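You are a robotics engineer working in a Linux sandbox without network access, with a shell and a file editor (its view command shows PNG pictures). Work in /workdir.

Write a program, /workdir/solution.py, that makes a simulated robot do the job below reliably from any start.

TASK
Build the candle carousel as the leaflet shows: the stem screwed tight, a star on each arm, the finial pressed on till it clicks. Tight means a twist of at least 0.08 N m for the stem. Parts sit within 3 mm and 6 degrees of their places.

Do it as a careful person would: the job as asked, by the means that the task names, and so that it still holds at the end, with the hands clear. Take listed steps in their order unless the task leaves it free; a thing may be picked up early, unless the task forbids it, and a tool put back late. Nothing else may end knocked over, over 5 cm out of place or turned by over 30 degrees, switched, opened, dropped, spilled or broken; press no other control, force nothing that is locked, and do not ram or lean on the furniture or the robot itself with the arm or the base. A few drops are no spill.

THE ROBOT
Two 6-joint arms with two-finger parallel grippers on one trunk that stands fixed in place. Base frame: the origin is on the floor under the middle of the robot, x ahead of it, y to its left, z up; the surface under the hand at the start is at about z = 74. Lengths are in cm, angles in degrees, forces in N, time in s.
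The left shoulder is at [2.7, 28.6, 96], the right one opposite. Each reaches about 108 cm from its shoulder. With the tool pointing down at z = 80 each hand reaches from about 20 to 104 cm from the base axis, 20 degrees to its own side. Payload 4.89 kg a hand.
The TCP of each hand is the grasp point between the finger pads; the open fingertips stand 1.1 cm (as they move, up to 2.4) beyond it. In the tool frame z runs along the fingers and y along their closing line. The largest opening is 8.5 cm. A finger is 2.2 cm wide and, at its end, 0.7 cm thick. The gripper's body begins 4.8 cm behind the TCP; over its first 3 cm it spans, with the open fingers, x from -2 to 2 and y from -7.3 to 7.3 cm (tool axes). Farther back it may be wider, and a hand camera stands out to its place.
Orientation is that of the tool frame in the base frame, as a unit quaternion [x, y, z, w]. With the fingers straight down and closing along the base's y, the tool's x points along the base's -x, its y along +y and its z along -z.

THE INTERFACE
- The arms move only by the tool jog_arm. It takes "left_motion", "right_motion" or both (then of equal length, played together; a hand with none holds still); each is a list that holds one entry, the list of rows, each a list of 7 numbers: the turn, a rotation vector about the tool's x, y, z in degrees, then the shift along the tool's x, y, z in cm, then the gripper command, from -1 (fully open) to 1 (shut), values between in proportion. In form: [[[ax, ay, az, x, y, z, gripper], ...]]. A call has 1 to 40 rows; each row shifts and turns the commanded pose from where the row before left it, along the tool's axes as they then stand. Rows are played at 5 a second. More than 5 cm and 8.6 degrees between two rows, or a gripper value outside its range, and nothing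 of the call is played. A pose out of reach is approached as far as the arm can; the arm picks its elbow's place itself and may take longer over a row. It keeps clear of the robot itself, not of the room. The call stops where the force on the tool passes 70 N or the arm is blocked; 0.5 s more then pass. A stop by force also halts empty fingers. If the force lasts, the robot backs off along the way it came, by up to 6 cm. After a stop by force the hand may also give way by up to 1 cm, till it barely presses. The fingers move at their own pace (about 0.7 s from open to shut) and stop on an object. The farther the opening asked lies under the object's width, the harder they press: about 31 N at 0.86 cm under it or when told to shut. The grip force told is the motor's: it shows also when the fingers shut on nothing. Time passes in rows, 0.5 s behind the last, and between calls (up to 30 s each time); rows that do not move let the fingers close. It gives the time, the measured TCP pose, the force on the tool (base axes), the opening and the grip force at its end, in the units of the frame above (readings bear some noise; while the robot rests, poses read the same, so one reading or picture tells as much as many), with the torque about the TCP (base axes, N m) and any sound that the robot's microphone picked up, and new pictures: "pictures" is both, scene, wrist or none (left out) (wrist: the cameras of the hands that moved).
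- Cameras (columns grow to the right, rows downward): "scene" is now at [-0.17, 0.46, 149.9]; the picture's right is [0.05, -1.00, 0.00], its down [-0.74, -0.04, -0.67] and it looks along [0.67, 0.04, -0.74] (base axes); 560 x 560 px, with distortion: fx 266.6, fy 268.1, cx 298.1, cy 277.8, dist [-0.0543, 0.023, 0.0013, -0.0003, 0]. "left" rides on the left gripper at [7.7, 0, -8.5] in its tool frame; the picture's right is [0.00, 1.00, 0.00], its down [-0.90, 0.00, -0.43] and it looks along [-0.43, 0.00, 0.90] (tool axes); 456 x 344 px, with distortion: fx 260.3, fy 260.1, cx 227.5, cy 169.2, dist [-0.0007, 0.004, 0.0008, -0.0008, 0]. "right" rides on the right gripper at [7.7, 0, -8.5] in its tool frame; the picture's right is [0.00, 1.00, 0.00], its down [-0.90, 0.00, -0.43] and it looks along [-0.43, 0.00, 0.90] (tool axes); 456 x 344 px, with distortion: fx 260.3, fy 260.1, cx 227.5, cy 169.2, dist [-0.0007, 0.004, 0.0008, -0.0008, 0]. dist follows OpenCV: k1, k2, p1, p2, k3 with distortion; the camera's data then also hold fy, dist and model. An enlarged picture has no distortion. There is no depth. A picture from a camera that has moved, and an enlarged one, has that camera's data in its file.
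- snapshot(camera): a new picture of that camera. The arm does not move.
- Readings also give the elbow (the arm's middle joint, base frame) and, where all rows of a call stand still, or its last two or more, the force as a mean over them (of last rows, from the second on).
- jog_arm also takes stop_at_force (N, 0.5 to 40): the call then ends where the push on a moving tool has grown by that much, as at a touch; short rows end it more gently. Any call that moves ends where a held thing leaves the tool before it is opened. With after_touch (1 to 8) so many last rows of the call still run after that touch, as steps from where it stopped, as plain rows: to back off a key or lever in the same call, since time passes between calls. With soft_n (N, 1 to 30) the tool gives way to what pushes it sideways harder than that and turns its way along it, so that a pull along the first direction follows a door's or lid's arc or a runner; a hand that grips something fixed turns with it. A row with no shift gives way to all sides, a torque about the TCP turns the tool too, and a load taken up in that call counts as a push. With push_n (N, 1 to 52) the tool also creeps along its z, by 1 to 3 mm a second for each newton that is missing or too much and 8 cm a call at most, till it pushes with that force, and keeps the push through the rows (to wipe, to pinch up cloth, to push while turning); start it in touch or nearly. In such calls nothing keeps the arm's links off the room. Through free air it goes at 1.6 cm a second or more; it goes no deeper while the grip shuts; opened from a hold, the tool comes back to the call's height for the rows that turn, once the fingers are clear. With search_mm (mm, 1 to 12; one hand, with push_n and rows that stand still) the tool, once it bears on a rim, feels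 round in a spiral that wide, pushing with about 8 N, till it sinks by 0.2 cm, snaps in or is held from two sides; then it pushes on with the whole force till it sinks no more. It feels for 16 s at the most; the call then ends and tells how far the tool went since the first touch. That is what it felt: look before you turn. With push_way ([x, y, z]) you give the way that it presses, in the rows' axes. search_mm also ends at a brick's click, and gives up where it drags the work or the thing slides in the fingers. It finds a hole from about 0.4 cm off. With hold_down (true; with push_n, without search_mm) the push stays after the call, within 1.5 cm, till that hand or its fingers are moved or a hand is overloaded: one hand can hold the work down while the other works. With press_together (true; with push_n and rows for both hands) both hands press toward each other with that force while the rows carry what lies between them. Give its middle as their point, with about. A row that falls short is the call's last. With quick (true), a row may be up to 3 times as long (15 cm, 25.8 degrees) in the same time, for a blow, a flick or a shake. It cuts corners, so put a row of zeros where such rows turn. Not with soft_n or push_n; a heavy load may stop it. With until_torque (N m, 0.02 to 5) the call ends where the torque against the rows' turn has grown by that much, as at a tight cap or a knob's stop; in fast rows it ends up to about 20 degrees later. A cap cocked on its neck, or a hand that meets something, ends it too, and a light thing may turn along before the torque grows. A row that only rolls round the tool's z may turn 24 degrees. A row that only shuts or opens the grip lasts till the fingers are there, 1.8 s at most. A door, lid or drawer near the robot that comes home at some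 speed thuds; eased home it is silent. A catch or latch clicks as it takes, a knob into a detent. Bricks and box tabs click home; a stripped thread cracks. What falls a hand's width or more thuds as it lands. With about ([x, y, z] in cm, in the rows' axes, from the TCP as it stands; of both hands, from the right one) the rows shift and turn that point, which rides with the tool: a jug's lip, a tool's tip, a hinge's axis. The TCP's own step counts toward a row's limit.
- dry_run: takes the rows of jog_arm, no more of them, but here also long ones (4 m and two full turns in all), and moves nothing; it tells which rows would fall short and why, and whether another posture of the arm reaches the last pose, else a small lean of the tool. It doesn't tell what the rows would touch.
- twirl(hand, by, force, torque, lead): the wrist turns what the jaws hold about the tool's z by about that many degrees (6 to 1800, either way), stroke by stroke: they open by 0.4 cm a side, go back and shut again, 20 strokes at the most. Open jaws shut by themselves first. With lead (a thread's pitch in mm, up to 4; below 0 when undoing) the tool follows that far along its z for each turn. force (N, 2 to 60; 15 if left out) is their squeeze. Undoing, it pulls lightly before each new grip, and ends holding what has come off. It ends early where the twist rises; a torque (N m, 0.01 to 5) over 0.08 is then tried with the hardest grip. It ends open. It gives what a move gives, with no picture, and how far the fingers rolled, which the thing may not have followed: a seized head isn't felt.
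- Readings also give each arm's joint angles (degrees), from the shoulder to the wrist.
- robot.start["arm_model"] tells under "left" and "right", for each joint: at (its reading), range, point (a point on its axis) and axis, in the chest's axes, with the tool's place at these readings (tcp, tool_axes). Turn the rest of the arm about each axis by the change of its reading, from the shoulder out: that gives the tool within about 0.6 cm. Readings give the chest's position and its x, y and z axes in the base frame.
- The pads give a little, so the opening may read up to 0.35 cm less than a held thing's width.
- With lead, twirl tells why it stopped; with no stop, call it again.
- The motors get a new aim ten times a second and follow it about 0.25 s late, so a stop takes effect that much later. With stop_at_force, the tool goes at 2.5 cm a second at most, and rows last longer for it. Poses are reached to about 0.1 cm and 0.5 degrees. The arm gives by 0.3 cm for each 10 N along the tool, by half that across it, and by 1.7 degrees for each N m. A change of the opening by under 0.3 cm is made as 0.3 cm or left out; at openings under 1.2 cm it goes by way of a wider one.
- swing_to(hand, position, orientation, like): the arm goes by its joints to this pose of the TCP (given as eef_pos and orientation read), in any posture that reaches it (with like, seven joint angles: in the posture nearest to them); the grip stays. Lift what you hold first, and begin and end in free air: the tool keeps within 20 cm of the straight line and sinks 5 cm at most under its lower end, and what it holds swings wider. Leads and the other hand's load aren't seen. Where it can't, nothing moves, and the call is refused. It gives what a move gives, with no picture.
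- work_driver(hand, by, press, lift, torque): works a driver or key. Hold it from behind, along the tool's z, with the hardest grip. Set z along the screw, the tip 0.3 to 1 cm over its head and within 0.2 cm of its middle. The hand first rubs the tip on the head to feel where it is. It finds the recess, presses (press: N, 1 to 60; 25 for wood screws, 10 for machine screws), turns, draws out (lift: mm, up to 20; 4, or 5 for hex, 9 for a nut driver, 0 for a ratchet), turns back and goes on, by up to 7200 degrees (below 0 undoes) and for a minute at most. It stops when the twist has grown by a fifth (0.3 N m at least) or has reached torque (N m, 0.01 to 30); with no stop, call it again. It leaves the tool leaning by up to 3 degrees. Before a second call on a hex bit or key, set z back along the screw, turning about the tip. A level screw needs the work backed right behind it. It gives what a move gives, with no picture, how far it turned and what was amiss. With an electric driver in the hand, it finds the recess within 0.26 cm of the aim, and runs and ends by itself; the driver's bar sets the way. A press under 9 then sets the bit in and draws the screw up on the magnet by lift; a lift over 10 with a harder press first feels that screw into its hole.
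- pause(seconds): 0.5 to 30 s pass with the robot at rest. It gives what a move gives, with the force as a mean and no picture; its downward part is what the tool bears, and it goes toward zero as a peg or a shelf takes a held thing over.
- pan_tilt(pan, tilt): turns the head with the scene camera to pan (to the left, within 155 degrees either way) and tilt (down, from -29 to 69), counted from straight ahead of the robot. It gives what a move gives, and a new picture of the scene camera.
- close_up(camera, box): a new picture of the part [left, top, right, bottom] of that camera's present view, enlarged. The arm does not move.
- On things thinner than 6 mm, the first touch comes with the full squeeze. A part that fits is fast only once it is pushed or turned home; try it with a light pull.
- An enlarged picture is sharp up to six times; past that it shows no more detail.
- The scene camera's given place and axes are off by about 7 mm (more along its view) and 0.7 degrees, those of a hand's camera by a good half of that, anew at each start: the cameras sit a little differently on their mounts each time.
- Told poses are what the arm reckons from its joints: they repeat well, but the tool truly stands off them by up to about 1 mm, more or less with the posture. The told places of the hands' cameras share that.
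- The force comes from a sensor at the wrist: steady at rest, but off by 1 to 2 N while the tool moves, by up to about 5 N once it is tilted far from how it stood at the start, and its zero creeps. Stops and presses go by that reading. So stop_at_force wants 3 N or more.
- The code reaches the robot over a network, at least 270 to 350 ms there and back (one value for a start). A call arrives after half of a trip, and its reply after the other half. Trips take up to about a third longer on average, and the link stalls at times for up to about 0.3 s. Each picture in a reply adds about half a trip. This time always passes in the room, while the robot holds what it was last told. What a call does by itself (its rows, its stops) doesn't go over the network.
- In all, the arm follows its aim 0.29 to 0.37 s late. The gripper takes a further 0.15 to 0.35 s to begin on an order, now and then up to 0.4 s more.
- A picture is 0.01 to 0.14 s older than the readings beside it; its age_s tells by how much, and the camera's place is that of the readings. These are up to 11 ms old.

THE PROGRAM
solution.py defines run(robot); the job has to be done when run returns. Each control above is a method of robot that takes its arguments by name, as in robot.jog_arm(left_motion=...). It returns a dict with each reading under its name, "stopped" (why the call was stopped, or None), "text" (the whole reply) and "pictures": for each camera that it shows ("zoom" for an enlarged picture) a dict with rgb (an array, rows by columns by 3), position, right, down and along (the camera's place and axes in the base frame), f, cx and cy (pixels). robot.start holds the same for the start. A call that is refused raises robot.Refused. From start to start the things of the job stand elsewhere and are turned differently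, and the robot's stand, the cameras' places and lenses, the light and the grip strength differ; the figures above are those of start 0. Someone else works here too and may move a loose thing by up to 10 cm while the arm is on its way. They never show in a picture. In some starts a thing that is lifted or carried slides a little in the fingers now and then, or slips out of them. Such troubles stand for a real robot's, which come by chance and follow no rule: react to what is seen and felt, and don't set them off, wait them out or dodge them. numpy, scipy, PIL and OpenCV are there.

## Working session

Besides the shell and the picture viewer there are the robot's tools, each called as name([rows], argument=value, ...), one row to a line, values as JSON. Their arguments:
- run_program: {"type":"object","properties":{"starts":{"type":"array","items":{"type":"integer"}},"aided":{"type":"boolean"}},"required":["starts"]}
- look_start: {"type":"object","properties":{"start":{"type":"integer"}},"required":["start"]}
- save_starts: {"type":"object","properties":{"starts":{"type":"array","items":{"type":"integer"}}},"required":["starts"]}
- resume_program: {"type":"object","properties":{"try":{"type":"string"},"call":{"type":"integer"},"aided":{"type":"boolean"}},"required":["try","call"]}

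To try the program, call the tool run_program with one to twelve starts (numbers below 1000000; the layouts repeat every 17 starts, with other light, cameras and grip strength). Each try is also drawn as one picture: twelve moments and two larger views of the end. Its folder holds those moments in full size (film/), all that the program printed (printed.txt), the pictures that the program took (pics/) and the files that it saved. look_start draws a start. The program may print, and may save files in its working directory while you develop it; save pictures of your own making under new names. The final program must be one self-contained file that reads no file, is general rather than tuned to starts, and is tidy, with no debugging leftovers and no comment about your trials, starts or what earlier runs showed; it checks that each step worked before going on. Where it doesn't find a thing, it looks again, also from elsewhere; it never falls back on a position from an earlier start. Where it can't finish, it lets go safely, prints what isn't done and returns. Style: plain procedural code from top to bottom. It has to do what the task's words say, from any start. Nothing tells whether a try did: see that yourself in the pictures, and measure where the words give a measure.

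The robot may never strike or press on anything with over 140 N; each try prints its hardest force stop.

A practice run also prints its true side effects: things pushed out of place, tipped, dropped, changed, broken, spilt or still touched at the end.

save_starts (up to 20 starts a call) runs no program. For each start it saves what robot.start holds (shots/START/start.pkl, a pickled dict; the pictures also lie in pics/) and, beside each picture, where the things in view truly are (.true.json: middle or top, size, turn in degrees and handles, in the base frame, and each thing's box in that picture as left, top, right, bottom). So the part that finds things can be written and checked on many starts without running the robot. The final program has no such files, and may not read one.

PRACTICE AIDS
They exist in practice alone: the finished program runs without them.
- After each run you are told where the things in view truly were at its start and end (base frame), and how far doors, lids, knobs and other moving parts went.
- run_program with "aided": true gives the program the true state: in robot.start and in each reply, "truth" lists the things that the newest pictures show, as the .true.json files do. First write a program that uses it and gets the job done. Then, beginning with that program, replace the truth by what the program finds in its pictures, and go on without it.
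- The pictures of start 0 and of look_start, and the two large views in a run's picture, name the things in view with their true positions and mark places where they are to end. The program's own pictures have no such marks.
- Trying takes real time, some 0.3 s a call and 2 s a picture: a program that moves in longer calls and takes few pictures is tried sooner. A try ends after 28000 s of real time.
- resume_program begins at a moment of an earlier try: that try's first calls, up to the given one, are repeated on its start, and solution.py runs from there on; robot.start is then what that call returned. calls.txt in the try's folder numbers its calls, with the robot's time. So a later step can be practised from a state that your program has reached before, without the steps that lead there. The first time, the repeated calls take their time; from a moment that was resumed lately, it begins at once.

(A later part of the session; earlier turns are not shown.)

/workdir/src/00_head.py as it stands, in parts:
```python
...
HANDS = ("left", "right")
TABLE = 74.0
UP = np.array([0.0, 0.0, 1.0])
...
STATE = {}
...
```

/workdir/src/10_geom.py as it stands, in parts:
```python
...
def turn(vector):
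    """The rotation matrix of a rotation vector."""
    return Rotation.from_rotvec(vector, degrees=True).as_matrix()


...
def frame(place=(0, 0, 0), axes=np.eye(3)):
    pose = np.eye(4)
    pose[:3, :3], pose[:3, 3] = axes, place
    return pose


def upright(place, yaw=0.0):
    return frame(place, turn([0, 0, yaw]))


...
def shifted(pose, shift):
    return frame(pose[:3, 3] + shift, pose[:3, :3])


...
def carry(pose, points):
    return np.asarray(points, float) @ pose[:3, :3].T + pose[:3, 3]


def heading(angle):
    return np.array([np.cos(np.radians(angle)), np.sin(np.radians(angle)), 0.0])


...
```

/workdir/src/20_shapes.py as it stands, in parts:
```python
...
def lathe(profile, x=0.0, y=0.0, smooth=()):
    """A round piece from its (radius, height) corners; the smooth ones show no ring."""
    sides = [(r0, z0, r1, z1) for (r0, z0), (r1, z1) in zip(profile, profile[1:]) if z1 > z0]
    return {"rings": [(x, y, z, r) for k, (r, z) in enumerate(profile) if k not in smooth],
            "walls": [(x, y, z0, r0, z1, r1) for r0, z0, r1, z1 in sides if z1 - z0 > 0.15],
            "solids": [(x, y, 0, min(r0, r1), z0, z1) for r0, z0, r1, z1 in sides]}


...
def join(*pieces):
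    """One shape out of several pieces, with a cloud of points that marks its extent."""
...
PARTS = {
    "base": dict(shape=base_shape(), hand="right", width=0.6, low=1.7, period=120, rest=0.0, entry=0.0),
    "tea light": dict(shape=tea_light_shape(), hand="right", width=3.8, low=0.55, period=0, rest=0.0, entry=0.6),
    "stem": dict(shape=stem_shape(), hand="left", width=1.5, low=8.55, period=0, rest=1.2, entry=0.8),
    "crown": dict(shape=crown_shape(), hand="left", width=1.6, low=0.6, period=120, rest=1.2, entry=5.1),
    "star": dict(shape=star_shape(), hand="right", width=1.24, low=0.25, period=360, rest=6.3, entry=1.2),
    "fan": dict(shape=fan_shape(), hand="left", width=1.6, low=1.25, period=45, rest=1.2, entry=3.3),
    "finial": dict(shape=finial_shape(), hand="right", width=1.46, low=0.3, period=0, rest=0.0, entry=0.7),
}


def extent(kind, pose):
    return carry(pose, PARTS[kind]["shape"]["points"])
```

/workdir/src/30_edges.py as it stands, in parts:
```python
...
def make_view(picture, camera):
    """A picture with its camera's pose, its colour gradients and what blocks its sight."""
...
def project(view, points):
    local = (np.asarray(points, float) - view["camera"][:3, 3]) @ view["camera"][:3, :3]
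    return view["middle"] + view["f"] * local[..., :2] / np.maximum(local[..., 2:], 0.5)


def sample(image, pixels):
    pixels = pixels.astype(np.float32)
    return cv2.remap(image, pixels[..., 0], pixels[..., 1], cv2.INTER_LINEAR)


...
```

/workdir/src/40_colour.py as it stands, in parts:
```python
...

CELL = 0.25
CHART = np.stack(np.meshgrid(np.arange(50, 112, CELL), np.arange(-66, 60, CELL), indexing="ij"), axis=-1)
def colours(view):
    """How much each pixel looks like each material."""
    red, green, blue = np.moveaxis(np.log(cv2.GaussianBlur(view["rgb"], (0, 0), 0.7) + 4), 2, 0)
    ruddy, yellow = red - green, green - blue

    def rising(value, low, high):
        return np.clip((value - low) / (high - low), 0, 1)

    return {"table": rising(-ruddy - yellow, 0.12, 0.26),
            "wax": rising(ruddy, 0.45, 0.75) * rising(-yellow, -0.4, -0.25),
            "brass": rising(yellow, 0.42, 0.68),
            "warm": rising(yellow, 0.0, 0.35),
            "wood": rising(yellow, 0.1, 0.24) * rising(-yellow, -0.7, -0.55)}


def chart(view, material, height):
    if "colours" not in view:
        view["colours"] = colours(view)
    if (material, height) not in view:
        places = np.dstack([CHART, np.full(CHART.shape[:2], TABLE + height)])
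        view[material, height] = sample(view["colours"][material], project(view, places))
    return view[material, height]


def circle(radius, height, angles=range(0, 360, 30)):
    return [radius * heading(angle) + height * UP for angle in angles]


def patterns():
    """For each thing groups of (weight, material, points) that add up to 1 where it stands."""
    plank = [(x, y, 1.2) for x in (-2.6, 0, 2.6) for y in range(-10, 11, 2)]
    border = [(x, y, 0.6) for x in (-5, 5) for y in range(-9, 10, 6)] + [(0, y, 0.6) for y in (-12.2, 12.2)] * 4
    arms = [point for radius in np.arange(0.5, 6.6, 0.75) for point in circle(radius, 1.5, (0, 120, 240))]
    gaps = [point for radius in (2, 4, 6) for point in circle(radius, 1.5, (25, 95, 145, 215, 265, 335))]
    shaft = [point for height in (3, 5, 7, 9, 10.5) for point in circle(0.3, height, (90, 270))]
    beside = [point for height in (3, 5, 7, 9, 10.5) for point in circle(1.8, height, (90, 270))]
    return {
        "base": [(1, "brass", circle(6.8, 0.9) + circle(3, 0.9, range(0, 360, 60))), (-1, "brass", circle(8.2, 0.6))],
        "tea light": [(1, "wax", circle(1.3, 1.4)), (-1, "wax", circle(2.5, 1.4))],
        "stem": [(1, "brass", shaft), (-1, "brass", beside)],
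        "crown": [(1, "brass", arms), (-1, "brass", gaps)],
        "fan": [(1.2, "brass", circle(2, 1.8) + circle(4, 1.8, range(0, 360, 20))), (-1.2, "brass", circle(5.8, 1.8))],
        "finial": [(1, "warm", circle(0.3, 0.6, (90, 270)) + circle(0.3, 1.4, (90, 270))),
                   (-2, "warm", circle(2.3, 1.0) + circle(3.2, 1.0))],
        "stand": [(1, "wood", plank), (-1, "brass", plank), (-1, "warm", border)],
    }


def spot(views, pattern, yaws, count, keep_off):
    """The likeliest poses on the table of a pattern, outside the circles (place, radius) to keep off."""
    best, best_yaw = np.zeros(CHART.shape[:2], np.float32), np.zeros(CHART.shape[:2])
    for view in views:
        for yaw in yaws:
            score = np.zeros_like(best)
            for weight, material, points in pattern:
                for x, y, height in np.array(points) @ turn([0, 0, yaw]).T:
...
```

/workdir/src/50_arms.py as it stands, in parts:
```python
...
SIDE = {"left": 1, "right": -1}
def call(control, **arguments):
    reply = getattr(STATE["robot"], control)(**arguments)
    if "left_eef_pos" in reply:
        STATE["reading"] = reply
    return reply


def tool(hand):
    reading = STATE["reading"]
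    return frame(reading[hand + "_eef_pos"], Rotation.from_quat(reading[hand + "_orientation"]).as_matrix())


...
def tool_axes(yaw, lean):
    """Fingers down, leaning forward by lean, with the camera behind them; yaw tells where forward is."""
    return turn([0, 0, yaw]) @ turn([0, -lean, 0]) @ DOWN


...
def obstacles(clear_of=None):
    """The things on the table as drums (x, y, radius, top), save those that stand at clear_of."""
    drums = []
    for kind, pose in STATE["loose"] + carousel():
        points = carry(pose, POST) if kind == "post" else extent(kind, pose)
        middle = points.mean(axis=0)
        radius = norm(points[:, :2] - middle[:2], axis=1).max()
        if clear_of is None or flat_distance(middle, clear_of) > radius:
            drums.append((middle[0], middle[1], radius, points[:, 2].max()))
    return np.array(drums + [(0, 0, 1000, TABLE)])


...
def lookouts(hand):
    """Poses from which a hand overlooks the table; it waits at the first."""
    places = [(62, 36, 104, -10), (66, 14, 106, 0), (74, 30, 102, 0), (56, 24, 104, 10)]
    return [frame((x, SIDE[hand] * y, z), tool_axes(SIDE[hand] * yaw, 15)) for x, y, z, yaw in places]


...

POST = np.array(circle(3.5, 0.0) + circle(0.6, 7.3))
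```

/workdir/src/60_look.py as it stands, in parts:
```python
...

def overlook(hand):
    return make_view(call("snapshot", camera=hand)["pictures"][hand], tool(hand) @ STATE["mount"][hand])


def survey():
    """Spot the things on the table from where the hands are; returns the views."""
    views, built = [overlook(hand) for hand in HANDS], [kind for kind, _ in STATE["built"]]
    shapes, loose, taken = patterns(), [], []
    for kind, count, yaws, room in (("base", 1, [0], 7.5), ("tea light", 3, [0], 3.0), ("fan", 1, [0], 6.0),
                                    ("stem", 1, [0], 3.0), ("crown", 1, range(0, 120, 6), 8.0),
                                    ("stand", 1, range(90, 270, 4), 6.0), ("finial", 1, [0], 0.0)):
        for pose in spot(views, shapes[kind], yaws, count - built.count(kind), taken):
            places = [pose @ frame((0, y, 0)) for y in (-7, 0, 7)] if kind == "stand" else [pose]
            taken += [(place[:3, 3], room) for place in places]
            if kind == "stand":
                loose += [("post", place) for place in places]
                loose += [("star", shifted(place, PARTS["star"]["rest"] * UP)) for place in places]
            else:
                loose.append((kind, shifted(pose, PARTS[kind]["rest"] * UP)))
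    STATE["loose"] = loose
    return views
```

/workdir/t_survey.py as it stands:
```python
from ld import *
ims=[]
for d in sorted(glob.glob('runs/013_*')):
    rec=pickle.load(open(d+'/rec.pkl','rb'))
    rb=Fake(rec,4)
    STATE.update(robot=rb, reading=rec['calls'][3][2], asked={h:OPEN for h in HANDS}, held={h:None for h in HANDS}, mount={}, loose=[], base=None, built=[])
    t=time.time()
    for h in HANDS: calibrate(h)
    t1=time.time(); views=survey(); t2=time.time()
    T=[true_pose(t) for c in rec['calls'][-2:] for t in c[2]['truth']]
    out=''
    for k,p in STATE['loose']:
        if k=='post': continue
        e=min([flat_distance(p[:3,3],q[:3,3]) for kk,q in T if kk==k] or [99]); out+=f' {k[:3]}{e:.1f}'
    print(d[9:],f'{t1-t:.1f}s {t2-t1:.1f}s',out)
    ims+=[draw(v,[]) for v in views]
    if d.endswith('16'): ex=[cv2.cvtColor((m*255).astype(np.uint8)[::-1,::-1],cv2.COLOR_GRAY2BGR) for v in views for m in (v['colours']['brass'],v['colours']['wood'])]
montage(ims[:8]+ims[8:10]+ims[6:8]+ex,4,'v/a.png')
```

View /workdir/v/a.png

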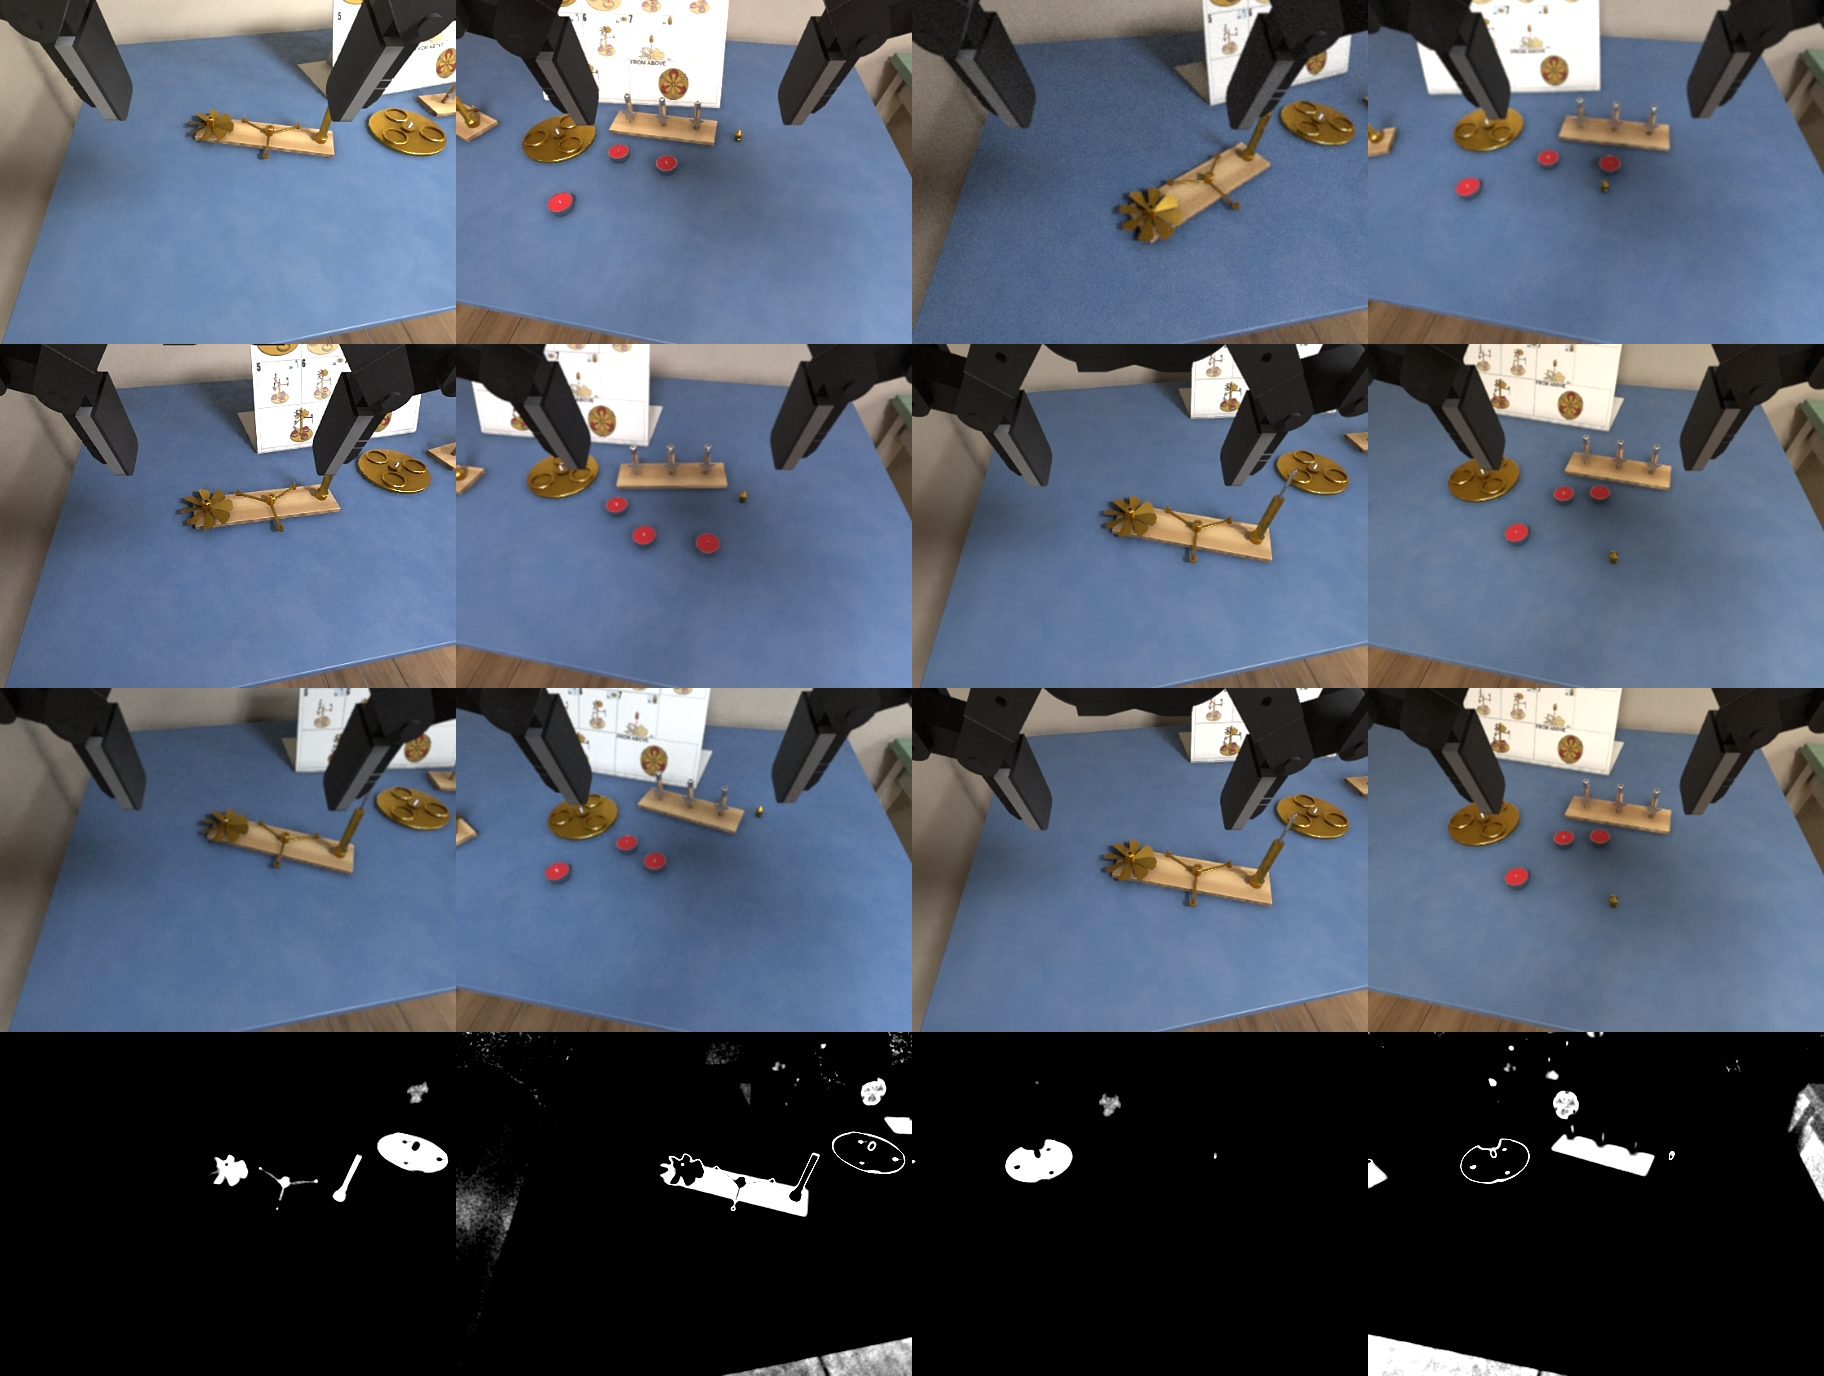

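```bash
cd /workdir && python3 - <<'E'
import re
s=open('src/40_colour.py').read()
a=s.index('def chart(')
s=s[:a].replace('CELL = 0.25','CELL = 0.4')+'''def chart(view, material, height):
    if (material, height) not in view["charts"]:
        places = np.dstack([CHART, np.full(CHART.shape[:2], TABLE + height)])
        view["charts"][material, height] = sample(view["colours"][material], project(view, places))
    return view["charts"][material, height]


def paint_out(views, points):
    """Take a thing that has been found out of the views, so that it is not taken for another."""
    for view in views:
        hull = cv2.convexHull(np.round(np.clip(project(view, points), -2000, 2000)).astype(np.int32))
        for material in ("wax", "brass", "warm"):
            cv2.fillConvexPoly(view["colours"][material], hull, 0)
            cv2.polylines(view["colours"][material], [hull], True, 0, 5)
        view["charts"] = {}


def circle(radius, height, angles=range(0, 360, 30)):
    return [radius * heading(angle) + height * UP for angle in angles]


def patterns():
    """For each thing groups of (weight, material, points) that add up to about 1 where it stands."""
    plank = [(x, y, 0.7) for x in (-3, 0, 3) for y in np.linspace(-10.4, 10.4, 8)]
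    border = [(x, y, 0.7) for x in (-4.6, 4.6) for y in range(-9, 10, 6)] + [(0, y, 0.7) for y in (-12, 12)] * 4
    arms = [point for radius in np.arange(0.5, 6.6, 0.75) for point in circle(radius, 1.5, (0, 120, 240))]
    gaps = [point for radius in (2, 4, 6) for point in circle(radius, 1.5, (25, 95, 145, 215, 265, 335))]
    shaft = [point for height in (1.5, 3, 5, 7, 9, 10.8) for point in circle(0.3, height, (90, 270))]
    beside = [point for height in (3, 5, 7, 9, 10.8) for point in circle(1.8, height, (90, 270))]
    return {
        "base": [(1, "brass", circle(6.8, 0.5) + circle(3, 0.5, range(0, 360, 60))), (-1, "brass", circle(8.0, 0.5))],
        "tea light": [(1, "wax", circle(1.3, 1.4)), (-1, "wax", circle(2.5, 1.4))],
        "stem": [(0.6, "brass", shaft), (-0.6, "brass", beside),
                 (0.5, "brass", circle(0.8, 1.5)), (-0.5, "brass", circle(1.8, 1.5))],
        "crown": [(1, "brass", arms), (-1, "brass", gaps)],
        "fan": [(1.2, "brass", circle(2, 1.8) + circle(4.2, 1.8, range(0, 360, 20))), (-1.2, "brass", circle(5.6, 1.8))],
        "finial": [(1, "warm", circle(0.3, 0.6, (90, 270)) + circle(0.3, 1.4, (90, 270))),
                   (-2, "warm", circle(2.3, 1.0) + circle(3.2, 1.0))],
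        "stand": [(1, "wood", plank), (-1, "brass", plank), (-1, "warm", border)],
    }


def spot(views, pattern, yaws, allowed):
    """The likeliest pose on the table of a pattern among the allowed cells, or None."""
    best = (0.3, None)
    for view in views:
        for yaw in yaws:
            score = np.zeros(CHART.shape[:2], np.float32)
            for weight, material, points in pattern:
                for x, y, height in np.array(points) @ turn([0, 0, yaw]).T:
                    cells = -round(x / CELL), -round(y / CELL)
                    score += weight / len(points) * np.roll(chart(view, material, round(height, 1)), cells, (0, 1))
            _, top, _, (column, row) = cv2.minMaxLoc(cv2.GaussianBlur(score, (0, 0), 0.5) * allowed)
            if top > best[0]:
                best = (top, upright([*CHART[row, column], TABLE], yaw))
    return best[1]


def bare_table(views):
    """The cells where some view shows the bare table."""
    return cv2.medianBlur(np.max([chart(view, "table", 0.0) for view in views], axis=0), 3) > 0.5


def table_top(views):
    """The cells well inside the table top, with the gaps closed that things on it leave."""
    disc = cv2.getStructuringElement(cv2.MORPH_ELLIPSE, (61, 61))
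    closed = cv2.morphologyEx(np.pad(bare_table(views), 35).astype(np.uint8), cv2.MORPH_CLOSE, disc)
    return cv2.erode(closed, np.ones((5, 5), np.uint8))[35:-35, 35:-35]


'''
open('src/40_colour.py','w').write(s)
s=open('src/60_look.py').read()
a=s.index('def overlook(')
s=s[:a]+'''def overlook(hand):
    view = make_view(call("snapshot", camera=hand)["pictures"][hand], tool(hand) @ STATE["mount"][hand])
    return {**view, "colours": colours(view), "charts": {}}


def survey():
    """Spot the things on the table from where the hands are."""
    views, built = [overlook(hand) for hand in HANDS], [kind for kind, _ in STATE["built"]]
    STATE["bare"], STATE["loose"], allowed = bare_table(views), [], table_top(views)
    for kind, count, yaws in (("base", 1, [0]), ("tea light", 3, [0]), ("fan", 1, [0]), ("stem", 1, [0]),
                              ("crown", 1, range(0, 120, 6)), ("stand", 1, range(90, 270, 4)), ("finial", 1, [0])):
        for _ in range(count - built.count(kind)):
            pose = spot(views, patterns()[kind], yaws, allowed)
            if pose is None:
                break
            if kind == "stand":
                posts = [pose @ frame((0, y, 0)) for y in (7, 0, -7)]
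                found = [("post", post) for post in posts] + [("star", post) for post in posts]
            else:
                found = [(kind, pose)]
            for name, place in found:
                STATE["loose"].append((name, shifted(place, PARTS[name]["rest"] * UP)))
                paint_out(views, extent(*STATE["loose"][-1]))


'''
open('src/60_look.py','w').write(s)
s=open('src/50_arms.py').read()
s=s.replace('''carry(pose, POST) if kind == "post" else extent(kind, pose)''','extent(kind, pose)').replace('''POST = np.array(circle(3.5, 0.0) + circle(0.6, 7.3))


''','')
s=s.replace('''    places = [(62, 36, 104, -10), (66, 14, 106, 0), (74, 30, 102, 0), (56, 24, 104, 10)]
    return [frame((x, SIDE[hand] * y, z), tool_axes(SIDE[hand] * yaw, 15)) for x, y, z, yaw in places]''','''    places = [(76, 32, 104, -8, 5), (74, 12, 106, 0, 5), (62, 36, 104, -10, 15), (84, 26, 101, 0, 10)]
    return [frame((x, SIDE[hand] * y, z), tool_axes(SIDE[hand] * yaw, lean)) for x, y, z, yaw, lean in places]''')
open('src/50_arms.py','w').write(s)
s=open('src/20_shapes.py').read()
s=s.replace('''period=0, rest=0.0, entry=0.7),
''','''period=0, rest=0.0, entry=0.7),
    "post": dict(shape=join(lathe([(4.0, 0), (4.0, 1.2)]), lathe([(0.6, 1.2), (0.6, 7.3)])), rest=0.0),
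''')
open('src/20_shapes.py','w').write(s)
E
python3 t_survey.py
```

```text
start1 1.1s 0.9s  bas0.7 tea0.2 tea0.1 tea0.2 fan0.6 ste0.1 cro0.8 sta0.5 sta0.4 sta0.3 fin0.1Traceback (most recent call last):
  File "/workdir/t_survey.py", line 16, in <module>
    ims+=[draw(v,[]) for v in views]
                              ^^^^^
TypeError: 'NoneType' object is not iterable
```

```bash
cd /workdir && sed -i '/ims+=/d;/d.endswith/d;/^montage/d' t_survey.py && python3 t_survey.py
```

```text
start1 0.9s 0.6s  bas0.7 tea0.2 tea0.1 tea0.2 fan0.6 ste0.1 cro0.8 sta0.5 sta0.4 sta0.3 fin0.1
start10 1.0s 0.9s  bas1.4 tea0.1 tea0.1 tea0.2 fan0.3 ste0.0 cro0.6 sta0.2 sta0.3 sta0.5 fin59.0
start12 1.1s 1.0s  bas1.0 tea0.3 tea0.2 tea0.5 fan0.5 ste0.3 cro0.4 sta0.8 sta0.7 sta0.6 fin72.2
start14 1.1s 0.9s  bas0.0 tea0.1 tea0.1 tea0.2 fan0.4 ste0.1 cro0.3 sta0.4 sta0.5 sta0.7 fin0.2
start16 1.0s 0.9s  bas1.0 tea0.3 tea0.1 tea0.4 fan0.6 ste0.2 cro0.2 sta42.3 sta46.7 sta51.6 fin0.3
start2 1.1s 1.0s  bas0.1 tea0.1 tea0.1 tea0.2 fan0.4 ste0.4 cro0.4 sta0.6 sta0.5 sta0.5 fin0.2
start3 1.1s 1.0s  bas0.5 tea0.2 tea0.1 tea0.2 fan0.4 ste0.2 cro0.3 sta0.5 sta0.5 sta0.5 fin61.3
start4 1.1s 1.0s  bas0.2 tea0.2 tea0.1 tea0.1 fan0.5 ste0.1 cro0.1 sta0.3 sta0.1 sta0.1 fin0.0
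start5 1.1s 1.0s  bas0.9 tea0.3 tea0.3 tea0.3 fan0.1 ste0.2 cro0.2 sta0.6 sta0.5 sta0.6 fin0.4
start6 1.2s 1.0s  bas0.6 tea0.2 tea0.2 tea0.1 fan0.6 ste0.1 cro0.4 sta0.2 sta0.3 sta0.3 fin54.4
start7 1.2s 1.1s  bas0.3 tea0.1 tea0.1 tea0.2 fan0.6 ste0.7 cro0.4 sta0.2 sta0.3 sta0.3 fin69.9
start8 1.2s 1.1s  bas0.3 tea0.2 tea0.2 tea0.2 fan0.2 ste0.3 cro0.3 sta0.4 sta0.5 sta0.5 fin0.0
```

```bash
cd /workdir && python3 - <<'E'
s=open('src/40_colour.py').read()
s=s.replace('''(-2, "warm", circle(2.3, 1.0) + circle(3.2, 1.0))],''','''(-1.5, "other", circle(2.2, 1.0) + circle(3.0, 1.0))],''')
s=s.replace('''    return {"table": rising(-ruddy - yellow, 0.12, 0.26),''','''    table = rising(-ruddy - yellow, 0.12, 0.26)
    return {"table": table, "other": 1 - table,''')
open('src/40_colour.py','w').write(s)
s=open('src/60_look.py').read()
s=s.replace('''(("base", 1, [0]), ("tea light", 3, [0]), ("fan", 1, [0]), ("stem", 1, [0]),
                              ("crown", 1, range(0, 120, 6)), ("stand", 1, range(90, 270, 4)), ("finial", 1, [0])):''','''(("stand", 1, range(90, 270, 4)), ("base", 1, [0]), ("tea light", 3, [0]),
                              ("fan", 1, [0]), ("stem", 1, [0]), ("crown", 1, range(0, 120, 6)), ("finial", 1, [0])):''')
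open('src/60_look.py','w').write(s)
E
python3 t_survey.py
```

```text
start1 1.2s 1.1s  sta0.5 sta0.4 sta0.3 bas0.7 tea0.2 tea0.1 tea0.2 fan0.6 ste0.1 cro0.8 fin0.1
start10 1.3s 1.1s  sta0.2 sta0.3 sta0.5 bas1.4 tea0.1 tea0.1 tea0.2 fan0.3 ste0.0 cro0.6 fin0.1
start12 1.3s 1.1s  sta0.8 sta0.7 sta0.6 bas1.0 tea0.3 tea0.2 tea0.5 fan0.5 ste0.3 cro0.4 fin0.1
start14 1.3s 1.1s  sta0.4 sta0.5 sta0.7 bas0.0 tea0.1 tea0.1 tea0.2 fan0.4 ste0.1 cro0.3 fin0.2
start16 1.2s 1.1s  sta0.6 sta0.5 sta0.5 bas1.0 tea0.3 tea0.1 tea0.4 fan0.6 ste0.2 cro0.2 fin0.3
start2 1.3s 1.1s  sta0.6 sta0.5 sta0.5 bas0.1 tea0.1 tea0.1 tea0.2 fan0.4 ste0.4 cro0.4 fin0.2
start3 1.3s 1.1s  sta0.5 sta0.5 sta0.5 bas0.5 tea0.2 tea0.1 tea0.2 fan0.4 ste0.2 cro0.3 fin0.2
start4 1.3s 1.0s  sta0.3 sta0.1 sta0.1 bas0.2 tea0.2 tea0.1 tea0.1 fan0.5 ste0.1 cro0.1 fin0.0
start5 1.3s 1.2s  sta0.6 sta0.5 sta0.6 bas0.9 tea0.3 tea0.3 tea0.3 fan0.1 ste0.2 cro0.2 fin0.4
start6 1.3s 1.2s  sta0.2 sta0.3 sta0.3 bas0.6 tea0.2 tea0.2 tea0.1 fan0.6 ste0.1 cro0.4 fin0.2
start7 1.3s 1.2s  sta0.2 sta0.3 sta0.3 bas0.3 tea0.1 tea0.1 tea0.2 fan0.6 ste0.7 cro0.4 fin0.1
start8 1.3s 1.2s  sta0.4 sta0.5 sta0.5 bas0.3 tea0.2 tea0.2 tea0.2 fan0.2 ste0.3 cro0.3 fin0.0
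```

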